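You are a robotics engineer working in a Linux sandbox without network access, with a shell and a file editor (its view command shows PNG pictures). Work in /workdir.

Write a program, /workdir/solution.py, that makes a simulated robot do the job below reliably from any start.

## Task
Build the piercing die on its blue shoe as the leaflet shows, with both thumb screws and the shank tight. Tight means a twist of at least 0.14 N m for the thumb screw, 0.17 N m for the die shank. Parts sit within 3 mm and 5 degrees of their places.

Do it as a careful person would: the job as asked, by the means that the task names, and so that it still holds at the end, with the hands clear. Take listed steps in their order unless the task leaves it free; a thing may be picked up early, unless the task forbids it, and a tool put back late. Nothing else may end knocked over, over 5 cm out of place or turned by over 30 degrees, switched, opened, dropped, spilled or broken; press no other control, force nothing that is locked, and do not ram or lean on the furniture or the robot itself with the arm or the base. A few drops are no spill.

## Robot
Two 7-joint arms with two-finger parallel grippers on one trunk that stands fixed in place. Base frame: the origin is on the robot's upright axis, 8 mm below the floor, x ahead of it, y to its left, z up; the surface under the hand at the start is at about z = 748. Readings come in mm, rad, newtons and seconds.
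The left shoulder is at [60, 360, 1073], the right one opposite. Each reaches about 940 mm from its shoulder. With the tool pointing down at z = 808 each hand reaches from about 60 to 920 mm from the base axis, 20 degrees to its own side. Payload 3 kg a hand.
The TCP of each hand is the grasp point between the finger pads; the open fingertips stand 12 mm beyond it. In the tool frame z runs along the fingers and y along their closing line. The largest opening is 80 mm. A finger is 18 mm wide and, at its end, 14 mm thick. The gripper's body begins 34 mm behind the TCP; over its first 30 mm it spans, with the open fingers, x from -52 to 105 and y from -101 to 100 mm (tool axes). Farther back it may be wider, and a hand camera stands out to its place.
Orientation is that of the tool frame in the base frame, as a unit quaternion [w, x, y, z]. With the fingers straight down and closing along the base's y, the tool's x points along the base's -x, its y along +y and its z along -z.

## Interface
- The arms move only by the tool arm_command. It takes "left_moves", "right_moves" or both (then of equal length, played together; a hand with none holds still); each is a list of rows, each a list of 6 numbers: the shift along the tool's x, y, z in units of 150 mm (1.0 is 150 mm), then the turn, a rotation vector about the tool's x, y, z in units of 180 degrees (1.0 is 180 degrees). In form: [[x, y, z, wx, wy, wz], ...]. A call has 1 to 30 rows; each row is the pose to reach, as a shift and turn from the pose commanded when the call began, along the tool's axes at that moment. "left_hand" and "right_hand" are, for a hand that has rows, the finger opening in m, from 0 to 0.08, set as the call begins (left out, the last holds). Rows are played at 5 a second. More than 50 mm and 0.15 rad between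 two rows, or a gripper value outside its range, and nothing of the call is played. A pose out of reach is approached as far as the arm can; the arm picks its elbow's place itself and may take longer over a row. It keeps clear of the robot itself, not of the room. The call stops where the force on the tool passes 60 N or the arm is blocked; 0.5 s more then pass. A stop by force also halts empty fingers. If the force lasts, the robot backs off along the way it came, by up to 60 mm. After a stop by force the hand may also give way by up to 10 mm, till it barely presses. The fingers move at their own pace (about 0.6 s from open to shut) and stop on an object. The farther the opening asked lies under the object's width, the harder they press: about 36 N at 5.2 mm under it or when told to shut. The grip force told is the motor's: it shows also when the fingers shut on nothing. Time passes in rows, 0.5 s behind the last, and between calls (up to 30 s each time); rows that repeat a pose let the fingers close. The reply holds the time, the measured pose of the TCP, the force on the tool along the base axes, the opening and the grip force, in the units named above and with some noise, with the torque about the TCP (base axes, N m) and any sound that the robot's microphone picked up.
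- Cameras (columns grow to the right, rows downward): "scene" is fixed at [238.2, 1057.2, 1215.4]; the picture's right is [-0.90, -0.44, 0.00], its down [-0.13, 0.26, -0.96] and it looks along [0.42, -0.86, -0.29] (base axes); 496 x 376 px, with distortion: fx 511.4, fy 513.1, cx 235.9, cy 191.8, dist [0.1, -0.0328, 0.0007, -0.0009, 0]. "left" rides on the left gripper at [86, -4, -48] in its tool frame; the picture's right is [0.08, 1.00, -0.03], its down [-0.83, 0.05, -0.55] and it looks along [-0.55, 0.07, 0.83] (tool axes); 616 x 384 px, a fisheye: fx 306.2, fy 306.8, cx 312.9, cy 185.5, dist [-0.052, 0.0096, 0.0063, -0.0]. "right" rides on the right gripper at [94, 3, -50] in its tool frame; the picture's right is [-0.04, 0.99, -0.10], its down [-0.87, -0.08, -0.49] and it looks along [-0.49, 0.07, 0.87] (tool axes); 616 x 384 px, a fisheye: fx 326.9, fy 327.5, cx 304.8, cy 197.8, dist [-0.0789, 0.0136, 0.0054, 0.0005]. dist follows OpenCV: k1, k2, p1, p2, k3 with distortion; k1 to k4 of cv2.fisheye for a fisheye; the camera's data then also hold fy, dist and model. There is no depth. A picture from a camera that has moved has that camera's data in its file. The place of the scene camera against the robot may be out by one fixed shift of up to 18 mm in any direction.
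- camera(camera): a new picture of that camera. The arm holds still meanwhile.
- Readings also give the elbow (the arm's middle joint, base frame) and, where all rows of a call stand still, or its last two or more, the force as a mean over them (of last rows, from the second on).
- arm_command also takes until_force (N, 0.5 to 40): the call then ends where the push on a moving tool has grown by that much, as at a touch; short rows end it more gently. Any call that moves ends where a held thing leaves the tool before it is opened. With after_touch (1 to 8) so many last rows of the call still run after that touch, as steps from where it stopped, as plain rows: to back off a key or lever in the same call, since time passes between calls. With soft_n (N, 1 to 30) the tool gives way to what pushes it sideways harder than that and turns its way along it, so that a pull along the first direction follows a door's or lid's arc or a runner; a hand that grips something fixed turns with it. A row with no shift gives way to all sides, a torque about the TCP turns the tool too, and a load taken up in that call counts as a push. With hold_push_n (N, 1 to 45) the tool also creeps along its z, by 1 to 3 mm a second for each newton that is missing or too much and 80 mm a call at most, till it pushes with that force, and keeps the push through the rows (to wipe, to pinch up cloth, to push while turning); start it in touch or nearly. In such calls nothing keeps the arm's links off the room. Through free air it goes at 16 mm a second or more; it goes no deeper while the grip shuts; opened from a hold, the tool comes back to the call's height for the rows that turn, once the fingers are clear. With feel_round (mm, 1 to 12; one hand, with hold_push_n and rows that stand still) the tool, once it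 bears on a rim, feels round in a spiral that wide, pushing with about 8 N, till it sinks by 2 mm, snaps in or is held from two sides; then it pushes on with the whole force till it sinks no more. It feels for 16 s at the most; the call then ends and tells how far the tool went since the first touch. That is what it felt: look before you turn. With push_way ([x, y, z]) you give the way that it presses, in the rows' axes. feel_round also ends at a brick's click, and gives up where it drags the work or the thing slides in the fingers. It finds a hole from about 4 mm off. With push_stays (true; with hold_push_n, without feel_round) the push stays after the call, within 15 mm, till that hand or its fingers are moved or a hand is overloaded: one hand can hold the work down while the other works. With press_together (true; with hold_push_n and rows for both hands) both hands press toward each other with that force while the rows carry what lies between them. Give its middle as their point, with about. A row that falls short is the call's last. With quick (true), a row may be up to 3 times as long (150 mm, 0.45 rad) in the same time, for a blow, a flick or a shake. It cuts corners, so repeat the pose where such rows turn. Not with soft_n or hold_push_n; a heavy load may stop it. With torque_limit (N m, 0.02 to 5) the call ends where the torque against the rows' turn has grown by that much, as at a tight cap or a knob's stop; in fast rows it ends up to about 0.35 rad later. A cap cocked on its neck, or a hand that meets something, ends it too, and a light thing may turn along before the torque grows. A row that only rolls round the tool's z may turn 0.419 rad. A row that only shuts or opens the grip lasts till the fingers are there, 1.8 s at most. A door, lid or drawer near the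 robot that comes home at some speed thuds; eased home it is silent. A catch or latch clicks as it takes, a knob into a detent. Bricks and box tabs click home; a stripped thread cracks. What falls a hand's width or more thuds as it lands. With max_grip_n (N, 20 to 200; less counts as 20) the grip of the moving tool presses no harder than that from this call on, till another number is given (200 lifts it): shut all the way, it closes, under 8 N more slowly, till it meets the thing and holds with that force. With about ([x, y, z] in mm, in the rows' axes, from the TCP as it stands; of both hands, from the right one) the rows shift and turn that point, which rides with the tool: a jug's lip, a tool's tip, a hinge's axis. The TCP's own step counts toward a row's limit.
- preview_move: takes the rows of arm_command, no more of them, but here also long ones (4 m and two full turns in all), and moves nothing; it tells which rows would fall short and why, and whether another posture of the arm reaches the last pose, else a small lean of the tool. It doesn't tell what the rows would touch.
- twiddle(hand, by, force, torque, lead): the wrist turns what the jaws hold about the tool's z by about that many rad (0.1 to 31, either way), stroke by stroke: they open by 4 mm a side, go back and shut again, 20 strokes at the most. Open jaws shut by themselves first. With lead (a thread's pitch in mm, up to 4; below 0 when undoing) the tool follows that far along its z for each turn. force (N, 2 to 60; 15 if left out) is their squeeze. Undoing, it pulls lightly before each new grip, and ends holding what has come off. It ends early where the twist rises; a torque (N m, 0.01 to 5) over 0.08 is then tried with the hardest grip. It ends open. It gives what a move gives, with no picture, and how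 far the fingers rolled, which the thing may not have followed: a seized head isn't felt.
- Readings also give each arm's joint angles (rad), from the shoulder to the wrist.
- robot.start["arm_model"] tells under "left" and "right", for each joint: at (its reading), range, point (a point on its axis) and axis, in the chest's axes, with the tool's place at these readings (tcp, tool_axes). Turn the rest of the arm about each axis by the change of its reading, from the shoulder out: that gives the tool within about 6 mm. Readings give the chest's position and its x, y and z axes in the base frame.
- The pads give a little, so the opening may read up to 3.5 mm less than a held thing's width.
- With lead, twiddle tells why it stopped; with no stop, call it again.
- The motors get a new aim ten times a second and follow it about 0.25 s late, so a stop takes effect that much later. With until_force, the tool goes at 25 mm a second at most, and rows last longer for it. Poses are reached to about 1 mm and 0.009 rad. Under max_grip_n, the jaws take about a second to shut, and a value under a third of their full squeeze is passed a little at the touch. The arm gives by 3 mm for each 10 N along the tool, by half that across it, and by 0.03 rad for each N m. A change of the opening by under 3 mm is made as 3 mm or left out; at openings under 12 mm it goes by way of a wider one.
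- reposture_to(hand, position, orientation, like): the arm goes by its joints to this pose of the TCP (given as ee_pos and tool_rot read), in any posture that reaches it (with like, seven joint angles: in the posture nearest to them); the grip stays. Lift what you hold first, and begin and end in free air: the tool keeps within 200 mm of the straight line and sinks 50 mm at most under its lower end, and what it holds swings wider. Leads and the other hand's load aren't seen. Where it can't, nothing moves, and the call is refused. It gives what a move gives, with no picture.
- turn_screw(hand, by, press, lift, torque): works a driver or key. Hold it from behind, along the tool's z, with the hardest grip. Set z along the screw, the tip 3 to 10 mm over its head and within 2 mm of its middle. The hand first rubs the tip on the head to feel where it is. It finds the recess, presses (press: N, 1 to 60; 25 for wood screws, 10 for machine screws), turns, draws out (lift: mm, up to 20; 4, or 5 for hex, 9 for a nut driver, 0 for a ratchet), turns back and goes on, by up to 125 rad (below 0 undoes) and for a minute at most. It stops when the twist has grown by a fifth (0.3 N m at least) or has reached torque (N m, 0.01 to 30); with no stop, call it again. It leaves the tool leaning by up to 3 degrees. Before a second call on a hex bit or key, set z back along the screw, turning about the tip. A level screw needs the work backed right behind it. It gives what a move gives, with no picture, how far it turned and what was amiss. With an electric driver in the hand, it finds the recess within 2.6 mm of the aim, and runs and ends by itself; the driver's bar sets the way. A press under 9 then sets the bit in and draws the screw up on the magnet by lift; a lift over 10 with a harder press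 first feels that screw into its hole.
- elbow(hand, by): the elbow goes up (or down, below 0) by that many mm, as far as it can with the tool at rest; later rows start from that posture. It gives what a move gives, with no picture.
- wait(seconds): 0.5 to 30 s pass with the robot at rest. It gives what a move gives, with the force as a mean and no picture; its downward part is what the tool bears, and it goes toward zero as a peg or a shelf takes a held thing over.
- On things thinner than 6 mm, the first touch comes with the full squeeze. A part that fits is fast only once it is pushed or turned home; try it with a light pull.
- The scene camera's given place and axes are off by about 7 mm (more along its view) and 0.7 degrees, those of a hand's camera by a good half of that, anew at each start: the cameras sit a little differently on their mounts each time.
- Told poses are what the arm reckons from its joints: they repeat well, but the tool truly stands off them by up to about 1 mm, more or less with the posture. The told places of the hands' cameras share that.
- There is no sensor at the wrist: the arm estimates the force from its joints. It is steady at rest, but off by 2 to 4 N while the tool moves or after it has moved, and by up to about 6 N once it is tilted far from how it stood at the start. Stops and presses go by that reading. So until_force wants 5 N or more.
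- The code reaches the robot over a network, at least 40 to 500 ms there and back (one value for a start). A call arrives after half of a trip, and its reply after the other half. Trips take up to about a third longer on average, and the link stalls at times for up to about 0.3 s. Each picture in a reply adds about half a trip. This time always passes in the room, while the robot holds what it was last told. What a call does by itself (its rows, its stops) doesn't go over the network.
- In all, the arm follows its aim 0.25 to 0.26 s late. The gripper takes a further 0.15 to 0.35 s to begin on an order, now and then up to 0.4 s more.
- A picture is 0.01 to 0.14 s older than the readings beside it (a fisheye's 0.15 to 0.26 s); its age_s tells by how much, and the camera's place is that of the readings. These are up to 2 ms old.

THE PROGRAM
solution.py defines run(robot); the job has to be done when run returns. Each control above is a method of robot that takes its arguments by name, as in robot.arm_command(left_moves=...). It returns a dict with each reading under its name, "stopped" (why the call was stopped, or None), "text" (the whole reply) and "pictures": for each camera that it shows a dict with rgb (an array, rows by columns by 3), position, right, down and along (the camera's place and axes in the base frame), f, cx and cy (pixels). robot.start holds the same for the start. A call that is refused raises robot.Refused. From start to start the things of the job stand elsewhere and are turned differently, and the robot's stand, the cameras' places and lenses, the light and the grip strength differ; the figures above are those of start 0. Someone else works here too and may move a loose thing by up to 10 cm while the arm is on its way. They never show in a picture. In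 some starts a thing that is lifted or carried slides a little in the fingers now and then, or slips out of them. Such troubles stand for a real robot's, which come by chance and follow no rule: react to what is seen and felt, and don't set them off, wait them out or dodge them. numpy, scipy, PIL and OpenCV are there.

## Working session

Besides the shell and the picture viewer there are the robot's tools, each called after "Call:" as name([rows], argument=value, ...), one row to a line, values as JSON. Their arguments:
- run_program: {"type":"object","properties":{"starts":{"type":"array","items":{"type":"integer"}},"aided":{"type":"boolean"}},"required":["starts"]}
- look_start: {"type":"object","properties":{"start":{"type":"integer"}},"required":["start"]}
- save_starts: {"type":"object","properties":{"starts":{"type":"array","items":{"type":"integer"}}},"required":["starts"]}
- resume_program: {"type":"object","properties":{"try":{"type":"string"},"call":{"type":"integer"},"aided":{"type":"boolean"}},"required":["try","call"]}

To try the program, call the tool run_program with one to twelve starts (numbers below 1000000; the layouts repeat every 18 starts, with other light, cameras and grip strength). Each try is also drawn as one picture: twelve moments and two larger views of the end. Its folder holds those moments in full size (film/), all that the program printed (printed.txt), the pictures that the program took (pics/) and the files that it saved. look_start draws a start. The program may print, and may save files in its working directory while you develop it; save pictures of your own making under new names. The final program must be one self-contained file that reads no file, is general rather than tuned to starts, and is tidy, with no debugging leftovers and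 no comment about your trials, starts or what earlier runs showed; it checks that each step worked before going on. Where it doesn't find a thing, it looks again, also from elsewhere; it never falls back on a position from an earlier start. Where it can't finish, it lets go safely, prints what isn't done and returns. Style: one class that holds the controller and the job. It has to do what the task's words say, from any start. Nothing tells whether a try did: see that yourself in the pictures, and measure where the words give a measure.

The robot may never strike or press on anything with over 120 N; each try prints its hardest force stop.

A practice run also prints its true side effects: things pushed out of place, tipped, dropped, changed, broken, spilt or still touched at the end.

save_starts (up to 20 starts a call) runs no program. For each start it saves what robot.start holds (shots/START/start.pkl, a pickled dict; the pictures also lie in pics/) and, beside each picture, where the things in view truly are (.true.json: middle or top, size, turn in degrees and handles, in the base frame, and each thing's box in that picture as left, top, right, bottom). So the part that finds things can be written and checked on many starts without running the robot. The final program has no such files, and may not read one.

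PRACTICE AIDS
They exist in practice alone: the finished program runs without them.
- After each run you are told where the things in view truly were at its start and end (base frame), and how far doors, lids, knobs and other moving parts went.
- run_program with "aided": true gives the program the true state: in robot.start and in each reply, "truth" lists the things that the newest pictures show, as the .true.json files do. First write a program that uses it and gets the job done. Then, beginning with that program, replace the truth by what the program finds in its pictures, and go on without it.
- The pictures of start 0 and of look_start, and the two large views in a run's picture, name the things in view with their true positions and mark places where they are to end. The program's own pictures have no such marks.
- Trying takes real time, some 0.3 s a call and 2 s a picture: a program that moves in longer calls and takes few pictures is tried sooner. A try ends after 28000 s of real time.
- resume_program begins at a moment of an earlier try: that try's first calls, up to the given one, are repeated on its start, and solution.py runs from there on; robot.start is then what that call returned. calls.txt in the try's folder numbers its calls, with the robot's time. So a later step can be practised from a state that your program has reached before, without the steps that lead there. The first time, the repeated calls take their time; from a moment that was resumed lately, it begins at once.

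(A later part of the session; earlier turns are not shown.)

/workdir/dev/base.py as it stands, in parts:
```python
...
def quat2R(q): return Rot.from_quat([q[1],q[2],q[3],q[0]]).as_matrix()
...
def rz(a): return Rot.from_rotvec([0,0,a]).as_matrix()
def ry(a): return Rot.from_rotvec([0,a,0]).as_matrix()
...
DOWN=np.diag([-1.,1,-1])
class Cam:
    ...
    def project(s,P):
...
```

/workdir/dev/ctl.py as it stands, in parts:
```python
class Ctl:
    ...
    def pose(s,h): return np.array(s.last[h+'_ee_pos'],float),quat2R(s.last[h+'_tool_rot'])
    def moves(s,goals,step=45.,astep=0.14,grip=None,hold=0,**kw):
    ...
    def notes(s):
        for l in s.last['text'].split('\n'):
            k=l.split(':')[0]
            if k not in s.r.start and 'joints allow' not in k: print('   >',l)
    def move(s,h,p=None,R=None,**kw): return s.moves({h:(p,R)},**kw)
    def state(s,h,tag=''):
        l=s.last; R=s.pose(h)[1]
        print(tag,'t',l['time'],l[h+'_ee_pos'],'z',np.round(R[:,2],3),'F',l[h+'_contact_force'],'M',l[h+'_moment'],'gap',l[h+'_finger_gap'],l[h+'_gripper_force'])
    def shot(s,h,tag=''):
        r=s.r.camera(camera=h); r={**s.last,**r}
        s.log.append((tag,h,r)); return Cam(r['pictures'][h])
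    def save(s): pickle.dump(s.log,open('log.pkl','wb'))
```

```bash
cd /workdir; cat > dev/sheet.py <<'E'
import sys,pickle,numpy as np,cv2
from PIL import Image
def sheet(ims,out,cols=3,scale=1,labels=None):
    H=max(i.shape[0] for i in ims);W=max(i.shape[1] for i in ims)
    t=[]
    for k,i in enumerate(ims):
        if i.ndim==2: i=np.dstack([i]*3)
        a=np.zeros((H,W,3),'uint8');a[:i.shape[0],:i.shape[1]]=i
        if scale!=1: a=cv2.resize(a,None,fx=scale,fy=scale,interpolation=cv2.INTER_CUBIC if scale>1 else cv2.INTER_AREA)
        if labels: cv2.putText(a,str(labels[k]),(3,a.shape[0]-5),0,.45,(255,255,0),1)
        t.append(a)
    while len(t)%cols: t.append(t[0]*0)
    Image.fromarray(np.vstack([np.hstack(t[i:i+cols]) for i in range(0,len(t),cols)])).save(out)
if __name__=='__main__':
    L=pickle.load(open(sys.argv[1]+'/log.pkl','rb'))
    idx=eval(sys.argv[2]) if len(sys.argv)>2 else range(1,len(L))
    sheet([L[i][2]['pictures'][L[i][1]]['rgb'][::(1 if L[i][1]=='scene' else -1),::(1 if L[i][1]=='scene' else -1)] for i in idx],'tmp/a.png',labels=[f'{i} {L[i][0]}' for i in idx])
    print([(i,l[0]) for i,l in enumerate(L)])
E
python3 dev/sheet.py runs/005_start2 "[3,7,9,11,13,15,16,19,20,23,25,26]"
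```

```text
[(0, 'start'), (1, 'shoe'), (2, 'shoe'), (3, 'shoe'), (4, 'shoe'), (5, 'shoe'), (6, 'shoe'), (7, 'shoe'), (8, 'die'), (9, 'die'), (10, 'button'), (11, 'button'), (12, 'screw'), (13, 'screw'), (14, 'shank'), (15, 'shank'), (16, 'closed'), (17, ''), (18, 'block'), (19, 'block'), (20, 'block'), (21, 'block'), (22, 'post'), (23, 'post'), (24, ''), (25, ''), (26, 'after')]
```

View /workdir/tmp/a.png

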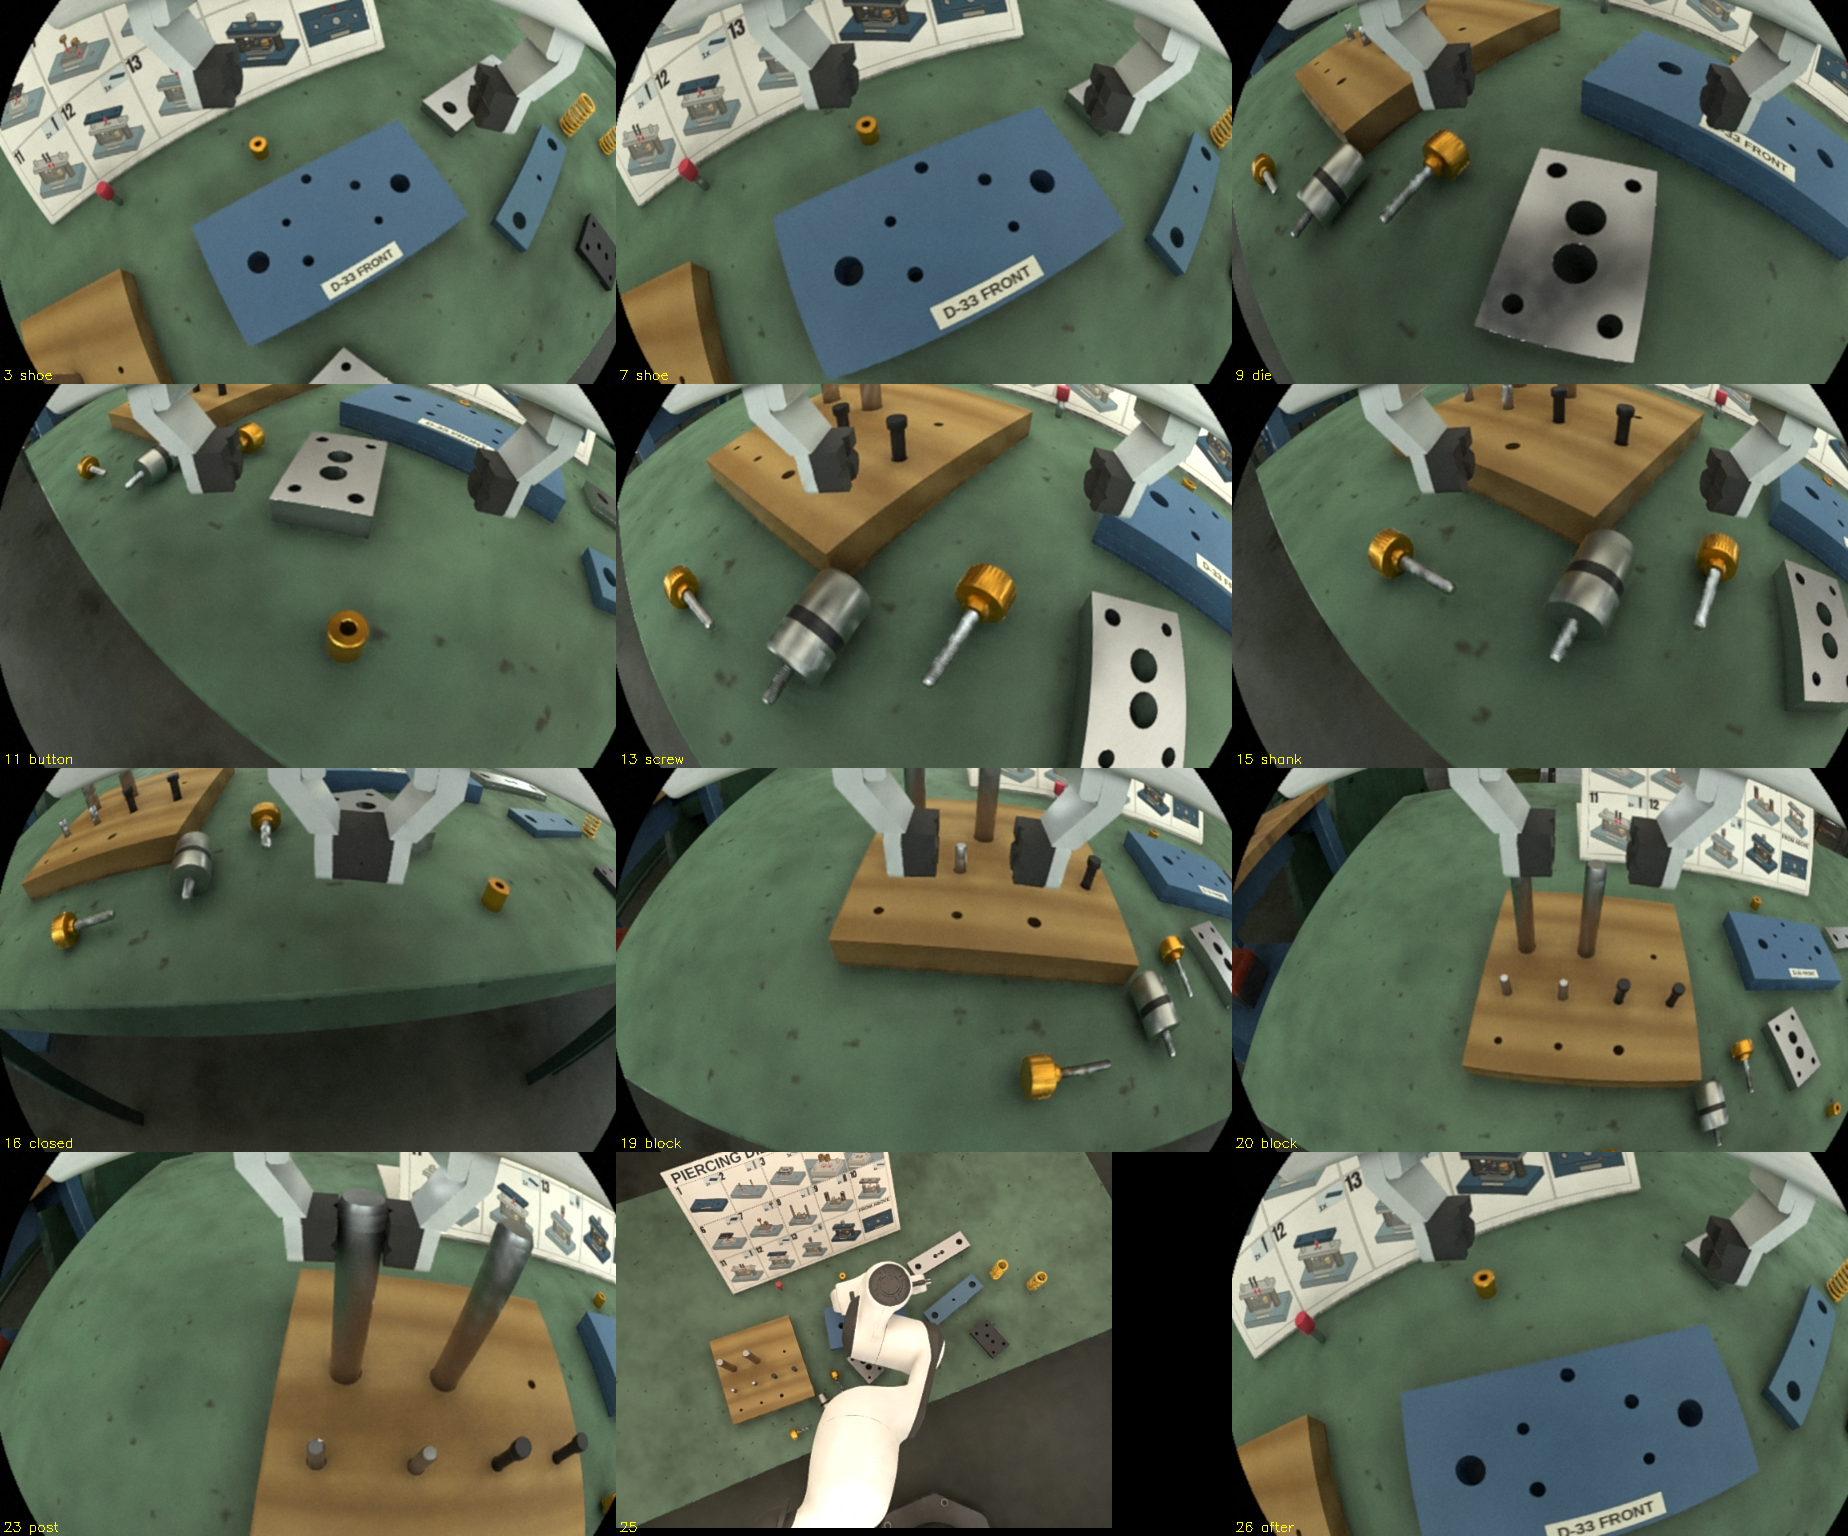

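```bash
cd /workdir; cat > tmp/ba.py <<'E'
import sys,json; sys.path.insert(0,'dev')
from base import *
from sheet import sheet
from scipy.optimize import least_squares
from scipy import ndimage as ndi
np.set_printoptions(precision=2,suppress=True,linewidth=150)
L=pickle.load(open('runs/005_start2/log.pkl','rb'))
def ortho(C,c,z,half,res):
    g=np.arange(-half,half,res); X,Y=np.meshgrid(c[0]-g,c[1]-g,indexing='ij')
    uv=C.project(np.stack([X,Y,X*0+z],-1)).astype('float32')
    return cv2.remap(C.rgb,uv[...,0],uv[...,1],cv2.INTER_CUBIC),X,Y
def corrected(i,x):
    r=L[i][2];C=Cam(r['pictures']['left']);Rt=quat2R(r['left_tool_rot'])
    C.pos=C.pos+Rt@x[:3]; C.R=C.R@Rot.from_rotvec(x[3:6]).as_matrix(); return C
for i in range(1,8):
    r=L[i][2];C=Cam(r['pictures']['left']);Rt=quat2R(r['left_tool_rot'])
    print(Rt.T@(C.pos-r['left_ee_pos']),np.degrees(Rot.from_matrix(Rt.T@C.R).as_rotvec()))
def holes(C,z):
    im,X,Y=ortho(C,[752,80],z,80,.25)
    b=im[...,2].astype(float); m=b<.6*np.median(b[200:440,200:440])
    lab,n=ndi.label(m); out=[]
    for k in range(1,n+1):
        q=lab==k; a=q.sum()/16
        if 15<a<220 and abs(X[q].std()-Y[q].std())<.15 and abs(X[q].std()*2-np.sqrt(a/np.pi))<.15: out.append([X[q].mean(),Y[q].mean(),z,2*np.sqrt(a/np.pi)])
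    return np.array(sorted(out,key=lambda p:p[1]+.3*p[0])),im
obs={}
ref=None
for i in range(7,0,-1):
    C=corrected(i,np.zeros(6));H,im=holes(C,762)
    if ref is None: ref=H
    k=[np.argmin(np.linalg.norm(ref[:,:2]-h[:2],axis=1)) for h in H]
    obs[i]=(k,C.project(H[:,:3])); print(i,k)
def res(x):
    P=np.c_[x[7:].reshape(-1,2),np.full(len(ref),x[6])]
    return np.concatenate([(corrected(i,x).project(P[k])-uv).ravel() for i,(k,uv) in obs.items()])
s=least_squares(res,np.r_[np.zeros(6),762,ref[:,:2].ravel()],x_scale='jac')
x=s.x;sd=np.sqrt(np.diag(np.linalg.inv(s.jac.T@s.jac)))*s.fun.std()
print(x[:3],np.degrees(x[3:6]),x[6],'rms',s.fun.std(),sd[:3],np.degrees(sd[3:6]),sd[6])
np.save('tmp/cal2.npy',x[:7])
ims=[]
for i in range(1,8):
    H,im=holes(corrected(i,x),x[6]); print(i,H[:,:2].mean(0),H[:,3])
P=x[7:].reshape(-1,2);c=(P[0]+P[-1])/2;u=(P[0]-P[-1]);u/=np.linalg.norm(u);v=np.array([-u[1],u[0]])
print(c,np.c_[(P-c)@u,(P-c)@v])
ims=[ortho(corrected(7,x),c,x[6],100,1/3)[0],ortho(corrected(9,x),[635,105],757.5,50,1/6)[0],ortho(corrected(12,x),[609,173],752.7,50,1/6)[0],ortho(corrected(14,x),[555,200],755,50,1/6)[0],ortho(corrected(10,x),[566,37],757.5,25,1/12)[0],ortho(corrected(20,x),[645,322],765,100,1/3)[0]]
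sheet(ims,'tmp/a.png')
E
python3 tmp/ba.py
```

```text
[ 87.82   5.37 -49.68] [-28.38 -26.34  82.24]
[ 87.85   5.43 -50.27] [-28.29 -26.28  82.37]
[ 87.57   5.31 -50.25] [-28.21 -26.29  82.25]
[ 87.73   5.62 -50.03] [-28.32 -26.34  82.36]
[ 87.91   5.76 -49.87] [-28.32 -26.25  82.49]
[ 87.82   5.57 -50.07] [-28.38 -26.3   82.39]
[ 87.61   5.47 -50.28] [-28.27 -26.22  82.42]
7 [np.int64(0), np.int64(1), np.int64(2), np.int64(3), np.int64(4), np.int64(5), np.int64(6)]
6 [np.int64(0), np.int64(1), np.int64(2), np.int64(3), np.int64(4), np.int64(5), np.int64(6)]
5 [np.int64(0), np.int64(1), np.int64(2), np.int64(3), np.int64(4), np.int64(5), np.int64(6)]
4 [np.int64(0), np.int64(1), np.int64(2), np.int64(3), np.int64(4), np.int64(5), np.int64(6)]
3 [np.int64(0), np.int64(1), np.int64(2), np.int64(3), np.int64(4), np.int64(5), np.int64(6)]
2 [np.int64(0), np.int64(1), np.int64(2), np.int64(3), np.int64(4), np.int64(5), np.int64(6)]
1 [np.int64(0), np.int64(1), np.int64(2), np.int64(3), np.int64(4), np.int64(5), np.int64(6)]
[-4.37  0.62  2.  ] [ 0.13  0.34 -1.99] 765.28602144482 rms 0.23833767537329142 [0.44 0.21 0.75] [0.06 0.07 0.49] 0.19026494189953494
1 [765.71  82.52] [14.46  5.56  6.98  7.14  6.93  5.42 14.58]
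2 [765.86  82.67] [14.65  5.63  7.17  7.24  7.04  5.64 14.75]
3 [766.08  82.22] [14.54  5.72  7.04  7.2   7.    5.56 14.64]
4 [765.89  82.67] [14.77  5.79  7.19  7.08  7.23  5.75 14.68]
5 [765.55  82.51] [14.74  5.82  7.24  7.18  7.02  5.58 14.6 ]
6 [765.77  82.63] [14.69  5.75  7.19  7.01  7.17  5.78 14.8 ]
7 [765.84  82.43] [14.56  5.85  7.21  7.42  7.16  5.75 14.83]
[760.72  81.33] [[ 56.21  -0.  ]
 [ 27.09 -14.93]
 [ 27.11  14.99]
 [ -0.04  36.49]
 [-27.28 -14.93]
 [-27.22  15.01]
 [-56.21  -0.  ]]
```

View /workdir/tmp/a.png

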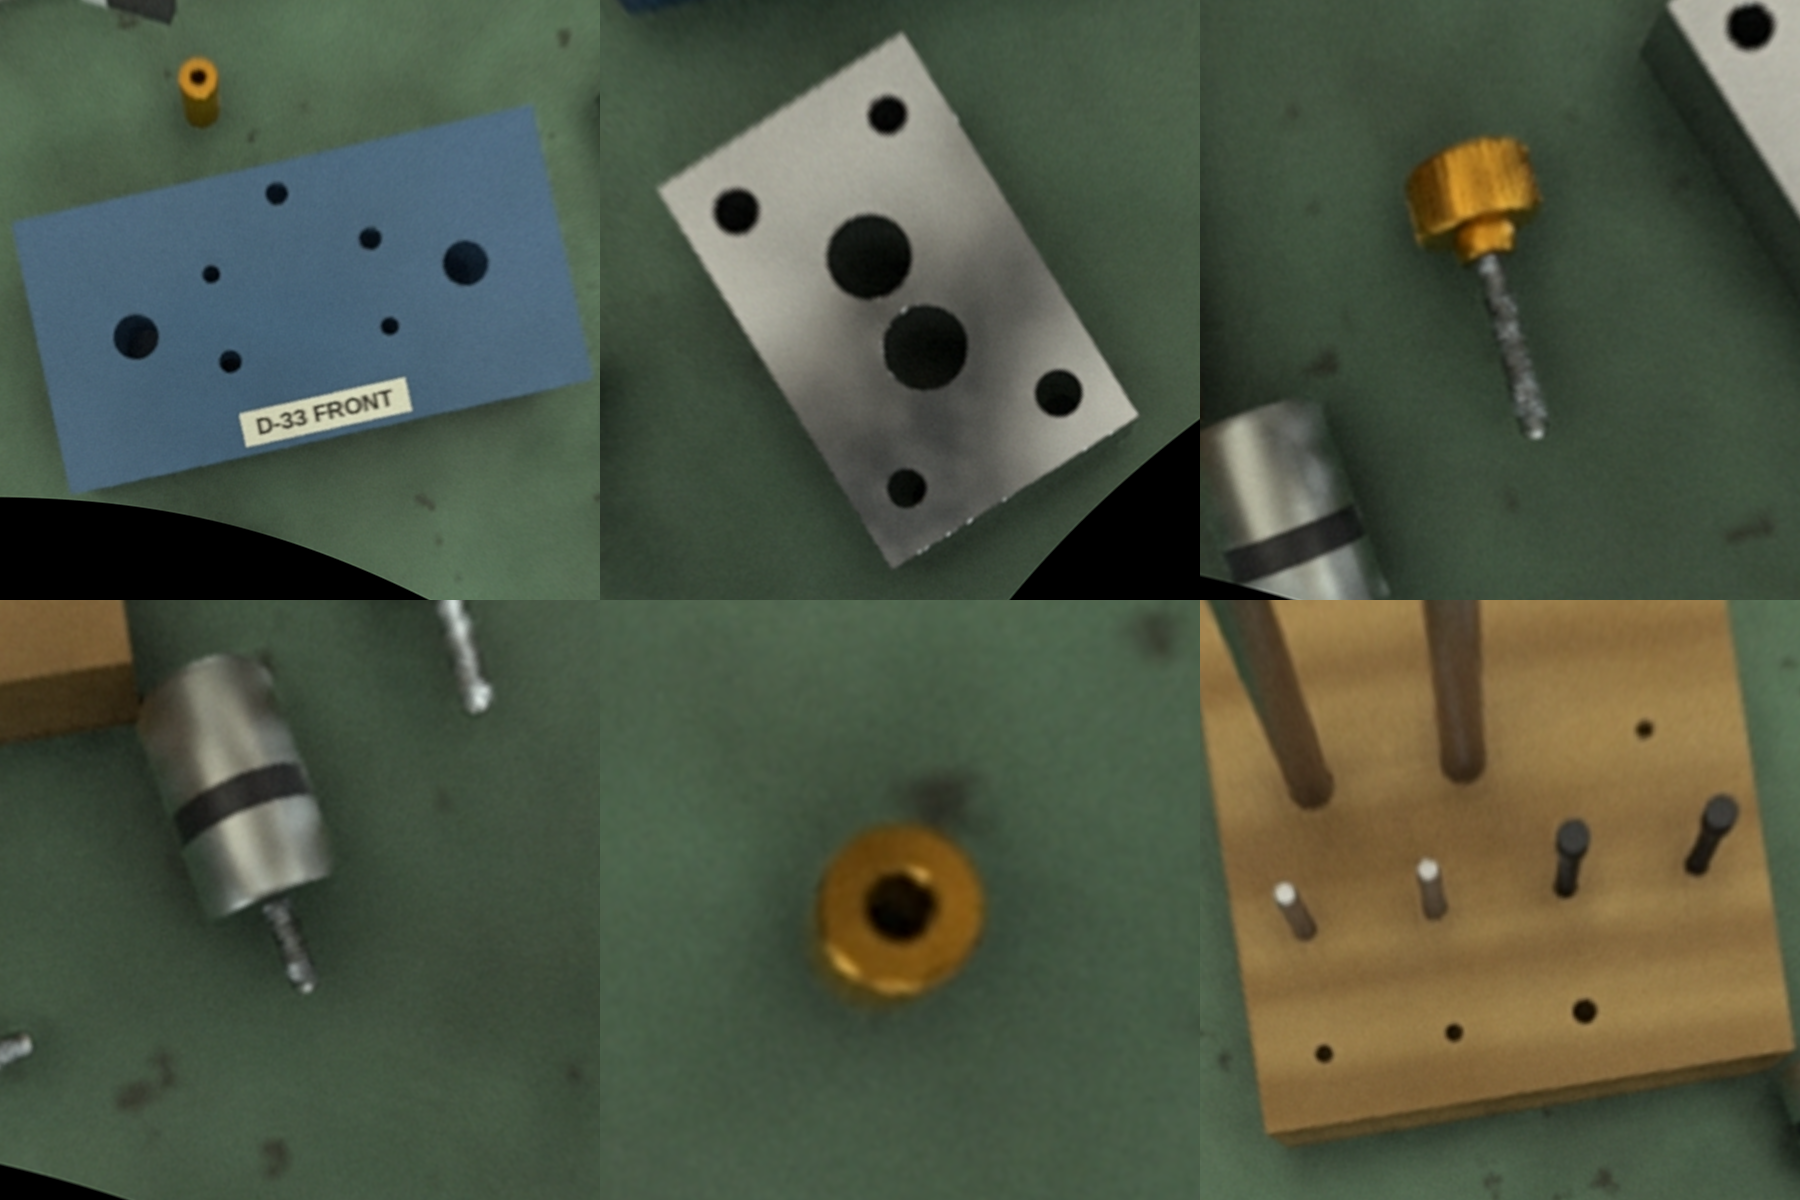

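Call:
save_starts(starts=[18,20,36,1802])

```text
shots/18: start.pkl, pics/000_scene.true.json, pics/000_right.true.json, pics/000_left.true.json
shots/20: start.pkl, pics/000_scene.true.json, pics/000_right.true.json, pics/000_left.true.json
shots/36: start.pkl, pics/000_scene.true.json, pics/000_right.true.json, pics/000_left.true.json
shots/1802: start.pkl, pics/000_scene.true.json, pics/000_right.true.json, pics/000_left.true.json
```

```bash
cd /workdir; cat > tmp/tab.py <<'E'
import json,collections,pickle,sys
sys.path.insert(0,'dev')
from sheet import sheet
ims=[]
for s in (0,18,36,2,20,1802):
    seen={}
    for cam in ['scene','left','right']:
        for t in json.load(open(f'shots/{s}/pics/000_{cam}.true.json'))['things']: seen[(t['name'],tuple(t['centre']))]=t
    print(s,' | '.join(f"{k[0][:7]}{[int(x) for x in t['centre']]}{int(t['yaw'])}" for k,t in sorted(seen.items()) if k[0] in('top plate','thumb screw','die button','dowel pin')), [t['size'] for k,t in seen.items() if k[0]=='top plate'])
    ims.append(pickle.load(open(f'shots/{s}/start.pkl','rb'))['pictures']['scene']['rgb'])
sheet(ims,'tmp/a.png')
E
python3 tmp/tab.py
```

```text
0 die but[591, 262, 756]75 | die but[659, -210, 756]114 | dowel p[738, 199, 772]-171 | dowel p[746, 244, 772]-152 | thumb s[645, 90, 758]150 | top pla[920, -243, 754]-133 [[150.0, 42.0, 12.0]]
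18 die but[591, 262, 756]75 | die but[659, -210, 756]114 | dowel p[738, 199, 772]-171 | dowel p[746, 244, 772]-152 | thumb s[645, 90, 758]150 | top pla[920, -243, 754]-133 [[150.0, 42.0, 12.0]]
36 die but[591, 262, 756]75 | die but[659, -210, 756]114 | dowel p[738, 199, 772]-171 | dowel p[746, 244, 772]-152 | thumb s[645, 90, 758]150 | top pla[920, -243, 754]-133 [[150.0, 42.0, 12.0]]
2 die but[566, 37, 750]-37 | die but[844, 113, 750]-160 | dowel p[637, 388, 765]-166 | dowel p[643, 344, 765]-133 | thumb s[609, 173, 753]-167 | top pla[735, -119, 748]117 [[147.0, 41.0, 11.0]]
20 die but[566, 37, 750]-37 | die but[844, 113, 750]-160 | dowel p[637, 388, 765]-166 | dowel p[643, 344, 765]-133 | thumb s[609, 173, 753]-167 | top pla[735, -119, 748]117 [[147.0, 41.0, 11.0]]
1802 die but[566, 37, 750]-37 | die but[844, 113, 750]-160 | dowel p[638, 388, 765]-166 | dowel p[643, 344, 765]-133 | thumb s[609, 173, 753]-167 | top pla[735, -119, 748]117 [[147.0, 41.0, 11.0]]
```

View /workdir/tmp/a.png

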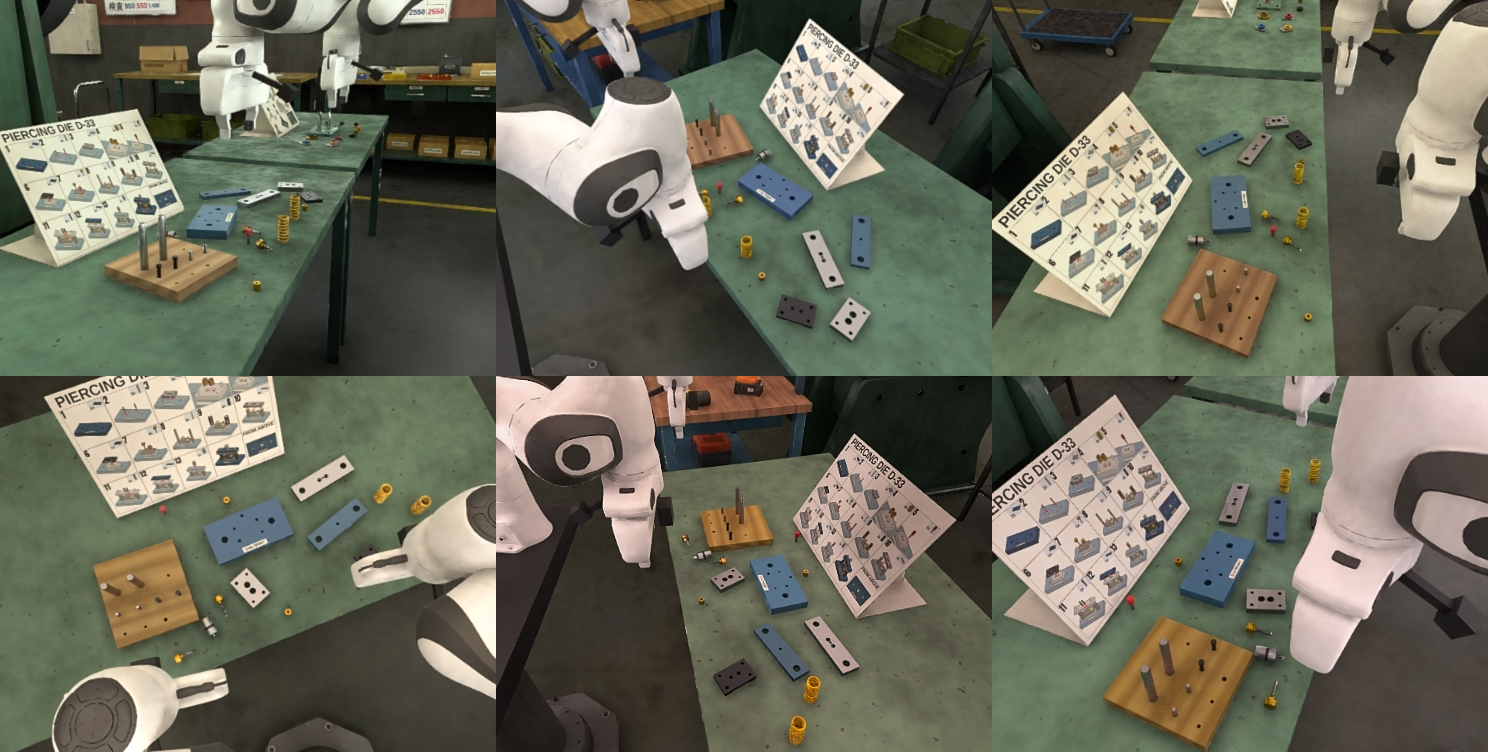

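```bash
cd /workdir; sed -i "s/and 'joints allow' not in k:/and 'joints allow' not in k and 'mean force' not in k:/" dev/ctl.py; cat dev/base.py dev/ctl.py > solution.py; cat >> solution.py <<'E'

def ori(yaw,lean=0): return rz(np.radians(yaw))@ry(-np.radians(lean))@DOWN
def view(c,h,P,yaw,tilt,dist,tag):
    R=ori(yaw,-tilt)
    a=np.array([-.5,0,.866])
    p=np.array(P)-R@(np.array([90,0,-48])+a*dist)
    c.move(h,p,R,hold=1); c.shot(h,tag)
def run(robot):
    c=Ctl(robot); t0=time.time(); h='left'
    c.moves({'left':([520,150,930],DOWN),'right':([500,-60,1040],ori(90,57))},hold=2); c.state('right')
    c.shot('right','side')
    c.move(h,[500,180,930],ori(90),hold=2); c.shot('right','front')
    c.move(h,[500,180,930],ori(-90),hold=2,grip=20); c.shot('right','back')
    c.move('right',[500,-250,1000],DOWN)
    for P,tag in (([631,-174,750],'strip'),([735,-119,750],'top'),([847,-113,750],'punch')):
        view(c,'right',P,20,20,175,tag)
    c.move('right',[450,-400,1050],DOWN)
    R=ori(12.5)
    c.move(h,[760,81,900],R,grip=66)
    c.move(h,[760,81,790],R)
    c.move(h,[760,81,770],R,step=2,until_force=6); c.state(h,'touch')
    for push in (12,25,40):
        c.move(h,None,None,hold=8,hold_push_n=push); c.state(h,'press')
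        c.move(h,c.pose(h)[0]+[-20,-10,0],R,step=3,hold_push_n=push); c.state(h,'drag'); c.shot(h,'drag')
    c.move(h,c.pose(h)[0],ori(-25),astep=.05,hold_push_n=30); c.state(h,'turn'); c.shot(h,'drag')
    c.move(h,c.pose(h)[0]+[0,0,100],None)
    c.shot(h,'after')
    c.save(); print('real',time.time()-t0)
E
```

```text
(no output)
```

Call:
run_program(starts=[2], aided=true)

```text
start 2: the program ran to its end; ended at 55 s after 30 calls; force stops 0; side effects: none; picture: runs/007_start2/film.png
truly, at the start (base frame, mm): dowel pin middle [637.0, 388.0, 765.0], turned -166.0 degrees; guide post middle [685.0, 384.0, 802.0], turned 88.0 degrees; dowel pin middle [643.0, 344.0, 765.0], turned -133.0 degrees; guide post middle [692.0, 333.0, 802.0], turned 129.0 degrees; die plate middle [635.0, 105.0, 750.0], turned -150.0 degrees; die button middle [566.0, 37.0, 750.0], turned -37.0 degrees; die button middle [844.0, 113.0, 750.0], turned -160.0 degrees; stripper plate middle [631.0, -174.0, 748.0], turned 27.0 degrees; lift spring middle [775.0, -229.0, 772.0], turned 148.0 degrees; lift spring middle [730.0, -302.0, 772.0], turned -172.0 degrees; punch plate middle [847.0, -113.0, 749.0], turned 109.0 degrees; headed punch middle [648.0, 300.0, 768.0], turned -102.0 degrees; headed punch middle [654.0, 256.0, 768.0], turned 123.0 degrees; top plate middle [735.0, -119.0, 748.0], turned 117.0 degrees; stop pin middle [847.0, 255.0, 760.0], turned -57.0 degrees; thumb screw middle [609.0, 173.0, 753.0], turned -167.0 degrees
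truly, at the end (base frame, mm): dowel pin middle [637.0, 388.0, 765.0], turned -166.0 degrees; guide post middle [685.0, 384.0, 802.0], turned 88.0 degrees; dowel pin middle [643.0, 344.0, 765.0], turned -133.0 degrees; guide post middle [692.0, 333.0, 802.0], turned 129.0 degrees; die plate middle [631.0, 105.0, 750.0], turned -152.0 degrees; die button middle [566.0, 37.0, 750.0], turned -37.0 degrees; die button middle [844.0, 113.0, 750.0], turned -160.0 degrees; stripper plate middle [631.0, -174.0, 748.0], turned 27.0 degrees; lift spring middle [775.0, -229.0, 772.0], turned 148.0 degrees; lift spring middle [730.0, -302.0, 772.0], turned -172.0 degrees; punch plate middle [847.0, -113.0, 749.0], turned 109.0 degrees; headed punch middle [648.0, 300.0, 768.0], turned -102.0 degrees; headed punch middle [654.0, 256.0, 768.0], turned 123.0 degrees; top plate middle [735.0, -119.0, 748.0], turned 117.0 degrees; stop pin middle [847.0, 255.0, 760.0], turned -57.0 degrees; thumb screw middle [609.0, 173.0, 753.0], turned -167.0 degrees
 t 3.6 [499.9, -60.2, 1040.0] z [ 0.005  0.838 -0.546] F [-0.6, -0.8, 3.0] M [-0.27, 0.2, -0.14] gap 80.0 0.1
   > right hand out of reach, approached as far as the arm can: row 3 (row 3: the arm is stretched; short by 25.0 mm and 0.0 rad)
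   > right hand out of reach, approached as far as the arm can: row 1 (row 1: the arm is stretched; short by 45.0 mm and 0.0 rad)
   > stopped in row 10 (left hand): the force on the tool changed by as much as was asked; the commanded pose now lies on the row's line, as far along as the tool got
touch t 34.2 [761.1, 80.8, 777.6] z [ 0.004 -0.002 -1.   ] F [1.2, 0.4, 1.1] M [-0.09, 0.08, -0.01] gap 66.0 0.0
press t 36.8 [761.3, 80.5, 777.5] z [ 0.006  0.001 -1.   ] F [-0.6, 2.4, 12.6] M [-0.07, 0.21, 0.1] gap 66.0 0.1
drag t 39.1 [745.8, 73.1, 777.5] z [ 0.006  0.001 -1.   ] F [10.5, 5.0, 12.0] M [0.15, 0.39, -0.18] gap 66.0 0.6
press t 42.0 [745.8, 73.1, 777.4] z [ 0.006  0.001 -1.   ] F [5.4, 6.8, 25.9] M [0.17, 0.56, -0.2] gap 66.0 0.0
drag t 44.4 [729.3, 63.0, 777.5] z [ 0.01   0.001 -1.   ] F [12.2, 7.3, 23.2] M [0.08, 0.4, -0.25] gap 66.0 0.5
press t 47.2 [729.3, 63.0, 777.5] z [ 0.006  0.001 -1.   ] F [3.5, 11.3, 41.4] M [0.13, 0.66, -0.25] gap 66.0 0.5
drag t 49.6 [713.2, 52.9, 777.6] z [ 0.008  0.003 -1.   ] F [14.5, 9.1, 38.8] M [0.14, 0.44, -0.34] gap 66.0 0.2
turn t 53.4 [703.8, 49.5, 777.4] z [-0.004  0.001 -1.   ] F [-5.2, 3.4, 28.5] M [0.18, -0.27, 0.78] gap 66.0 0.1
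real 54.670902729034424
```

```bash
cd /workdir; python3 dev/sheet.py runs/007_start2 "[4,5,6,7,9,10]"; cat > tmp/g.py <<'E'
import sys; sys.path.insert(0,'dev')
from base import *
from sheet import sheet
L=pickle.load(open('runs/007_start2/log.pkl','rb'))
ims=[]
for i,ax in ((1,0),(2,1),(3,1)):
    r=L[i][2];C=Cam(r['pictures']['right']);R=quat2R(r['left_tool_rot']);p=np.array(r['left_ee_pos'])
    Z,U=np.meshgrid(np.arange(-250,50,.5),np.arange(-150,150,.5),indexing='ij')
    P=p+Z[...,None]*R[:,2]+U[...,None]*R[:,ax]
    uv=C.project(P).astype('float32');im=cv2.remap(C.rgb,uv[...,0],uv[...,1],cv2.INTER_CUBIC)
    im=(255*(im/255.)**.6).astype('uint8')
    im[::100,::4]=(255,255,0);im[::4,::100]=(255,255,0);ims.append(im); print(R.T@(C.pos-p))
sheet(ims,'tmp/b.png')
E
python3 tmp/g.py
```

```text
[(0, 'start'), (1, 'side'), (2, 'front'), (3, 'back'), (4, 'strip'), (5, 'top'), (6, 'punch'), (7, 'drag'), (8, 'drag'), (9, 'drag'), (10, 'drag'), (11, 'after')]
[  25.59494941 -297.44940505  -64.6       ]
[327.61988187   3.59711205 -65.28126677]
[-328.48928107   -4.91796853  -63.95737491]
```

View /workdir/tmp/a.png

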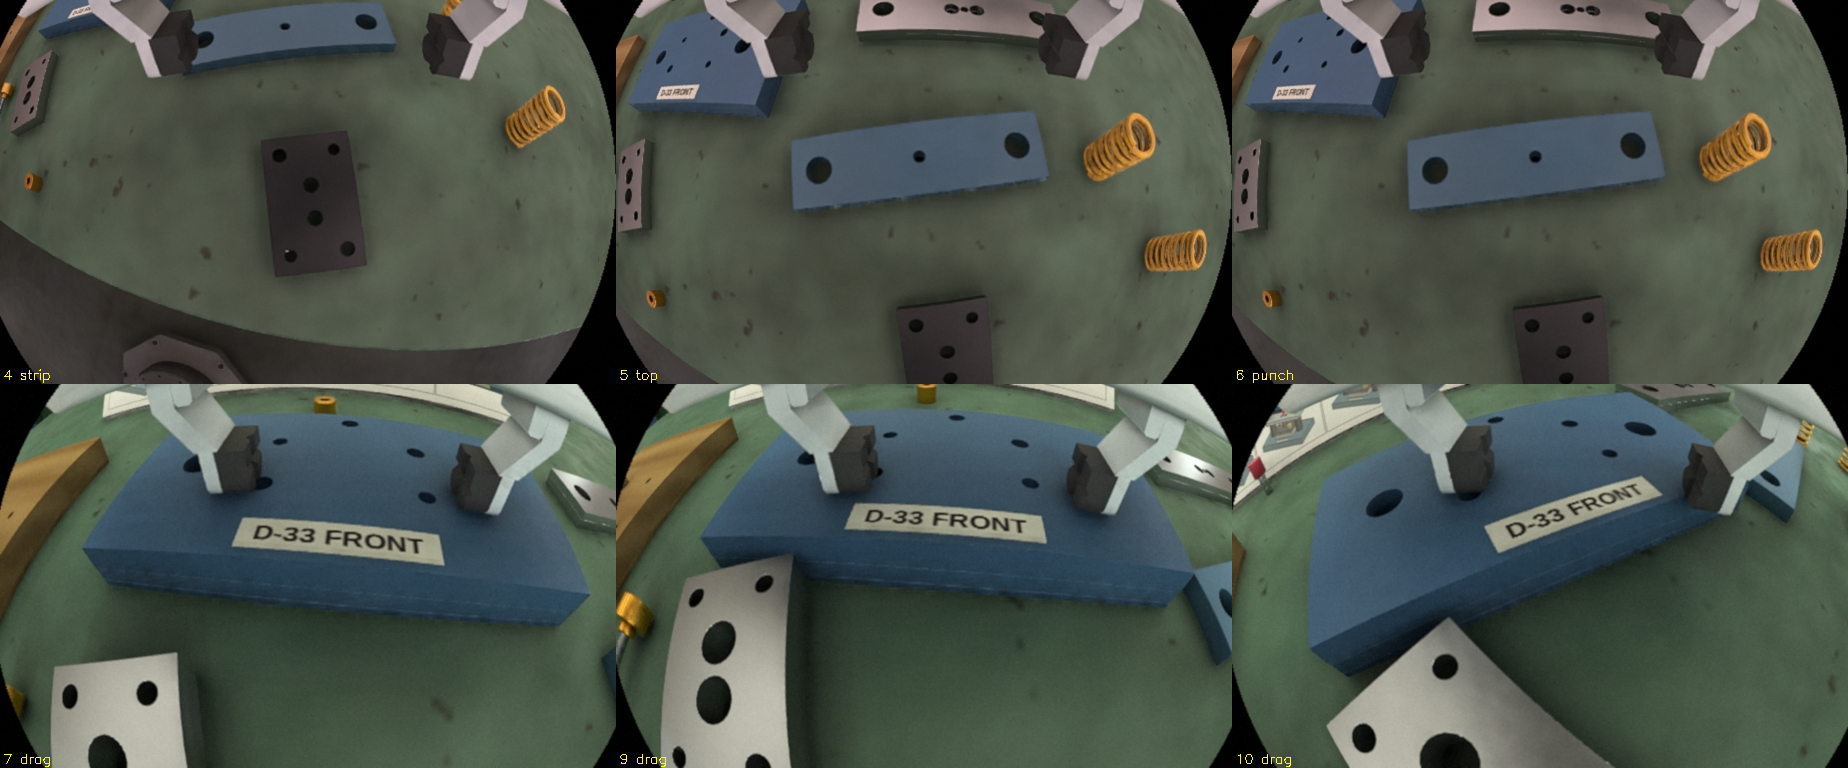

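View /workdir/tmp/b.png

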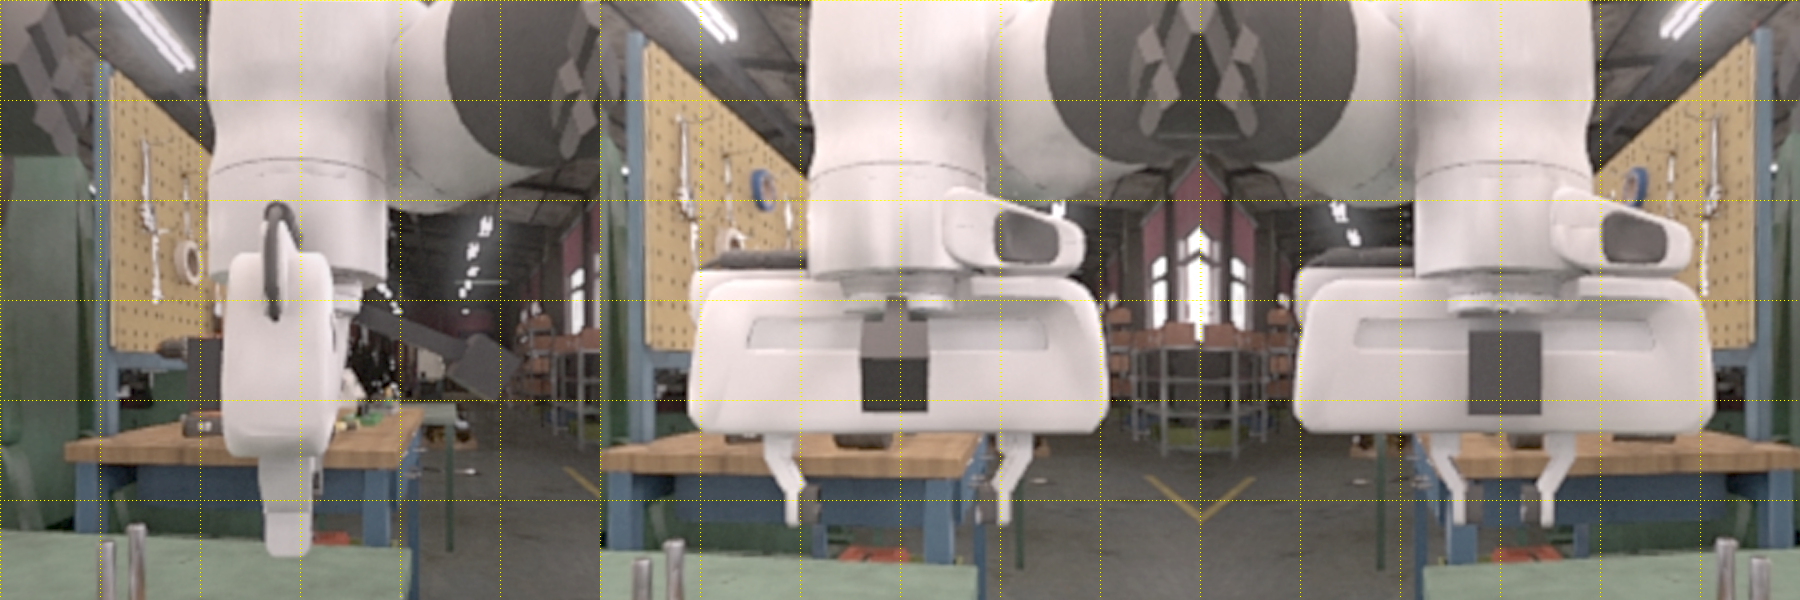

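```bash
cd /workdir; cat dev/base.py dev/ctl.py > solution.py; cat >> solution.py <<'E'

def ori(yaw,lean=0): return rz(np.radians(yaw))@ry(-np.radians(lean))@DOWN
def run(robot):
    c=Ctl(robot); t0=time.time(); h='left'
    A=np.array
    def fine(h,p,R,n=2,**kw):
        for i in range(n):
            c.move(h,p,R,**kw); q,Q=c.pose(h); print('  err',np.round(q-p,1),np.round(Rot.from_matrix(Q@R.T).as_rotvec()*1000),end='')
        print()
    c.move('right',[450,-400,1050],DOWN)
    R=ori(8)
    c.move(h,[637,388,950],R,grip=24)
    R=ori(8)
    fine(h,[637,388,810],R,4)
    fine(h,[637,388,785],R)
    c.move(h,grip=0,hold=4); c.state(h,'grip'); c.shot(h,'dowel')
    c.move(h,[637,388,830],R,step=8); c.move(h,[637,388,900],R)
    S=A([760.72,81.33]);a=np.radians(12.7);u=A([np.sin(a),-np.cos(a)]);v=A([np.cos(a),np.sin(a)])
    H=S-27.2*u-15*v
    R=ori(-20)
    c.move(h,[*H,900],R)
    zc=765.4+785-746
    for dx,dy in ((0,0),(.6,0),(1.2,0),(1.8,0),(-.6,0),(-1.2,0),(-1.8,0),(0,.6),(0,1.2),(0,-.6),(0,-1.2)):
        p=A([H[0]+dx,H[1]+dy,zc+3]); c.move(h,p,R);c.move(h,p,R)
        if dx==dy==0: c.shot(h,'over')
        c.last=robot.arm_command(left_moves=[[0,0,(i+1)*1.2/150,0,0,0] for i in range(20)],until_force=7)
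        c.state(h,f'ins {dx} {dy} {np.round(c.pose(h)[0]-[*H,zc],1)}')
        c.move(h,c.pose(h)[0]*[1,1,0]+[0,0,zc+6],None,step=5)
    p=A([H[0]+2,H[1]+1.5,zc+1]); c.move(h,p,R);c.move(h,p,R);c.shot(h,'over')
    c.move(h,hold=4,hold_push_n=15,feel_round=4); c.state(h,f'feel {np.round(c.pose(h)[0]-[*H,zc],1)}')
    c.move(h,grip=24,hold=2); c.move(h,[*H,830],R); c.shot(h,'in')
    # screw
    c.move(h,[*H,900],R)
    ax=A([np.cos(np.radians(13)),np.sin(np.radians(13)),0]);ctr=A([609,173,756.])
    g=ctr-10*ax; R=ori(13)
    c.move(h,g+[0,0,100],R); fine(h,g,R,step=15); c.move(h,grip=0,hold=4); c.state(h,'screw'); c.shot(h,'screw')
    c.move(h,g+[0,0,150],R)
    RA=ori(-90,45);RB=ori(90,45);pA=A([500,0,950.])
    pB=pA-RA[:,0]*29
    c.moves({'left':(pA,RA),'right':(pB-RB[:,2]*60,RB)}); c.move('right',grip=40,hold=2); c.state(h);c.state('right');c.shot('right','ho')
    fine('right',pB,RB,step=10);c.state('right');c.shot('right','ho');c.shot('left','ho')
    c.move('right',grip=0,hold=4);c.state(h);c.state('right')
    c.move(h,grip=30,hold=2);c.move(h,pA-RA[:,2]*60,RA);c.shot('right','got');c.shot('left','got');c.state('right')
    print([t for t in c.last['truth'] if t['name']=='thumb screw'])
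    c.save(); print('real',time.time()-t0)
E
```

```text
(no output)
```

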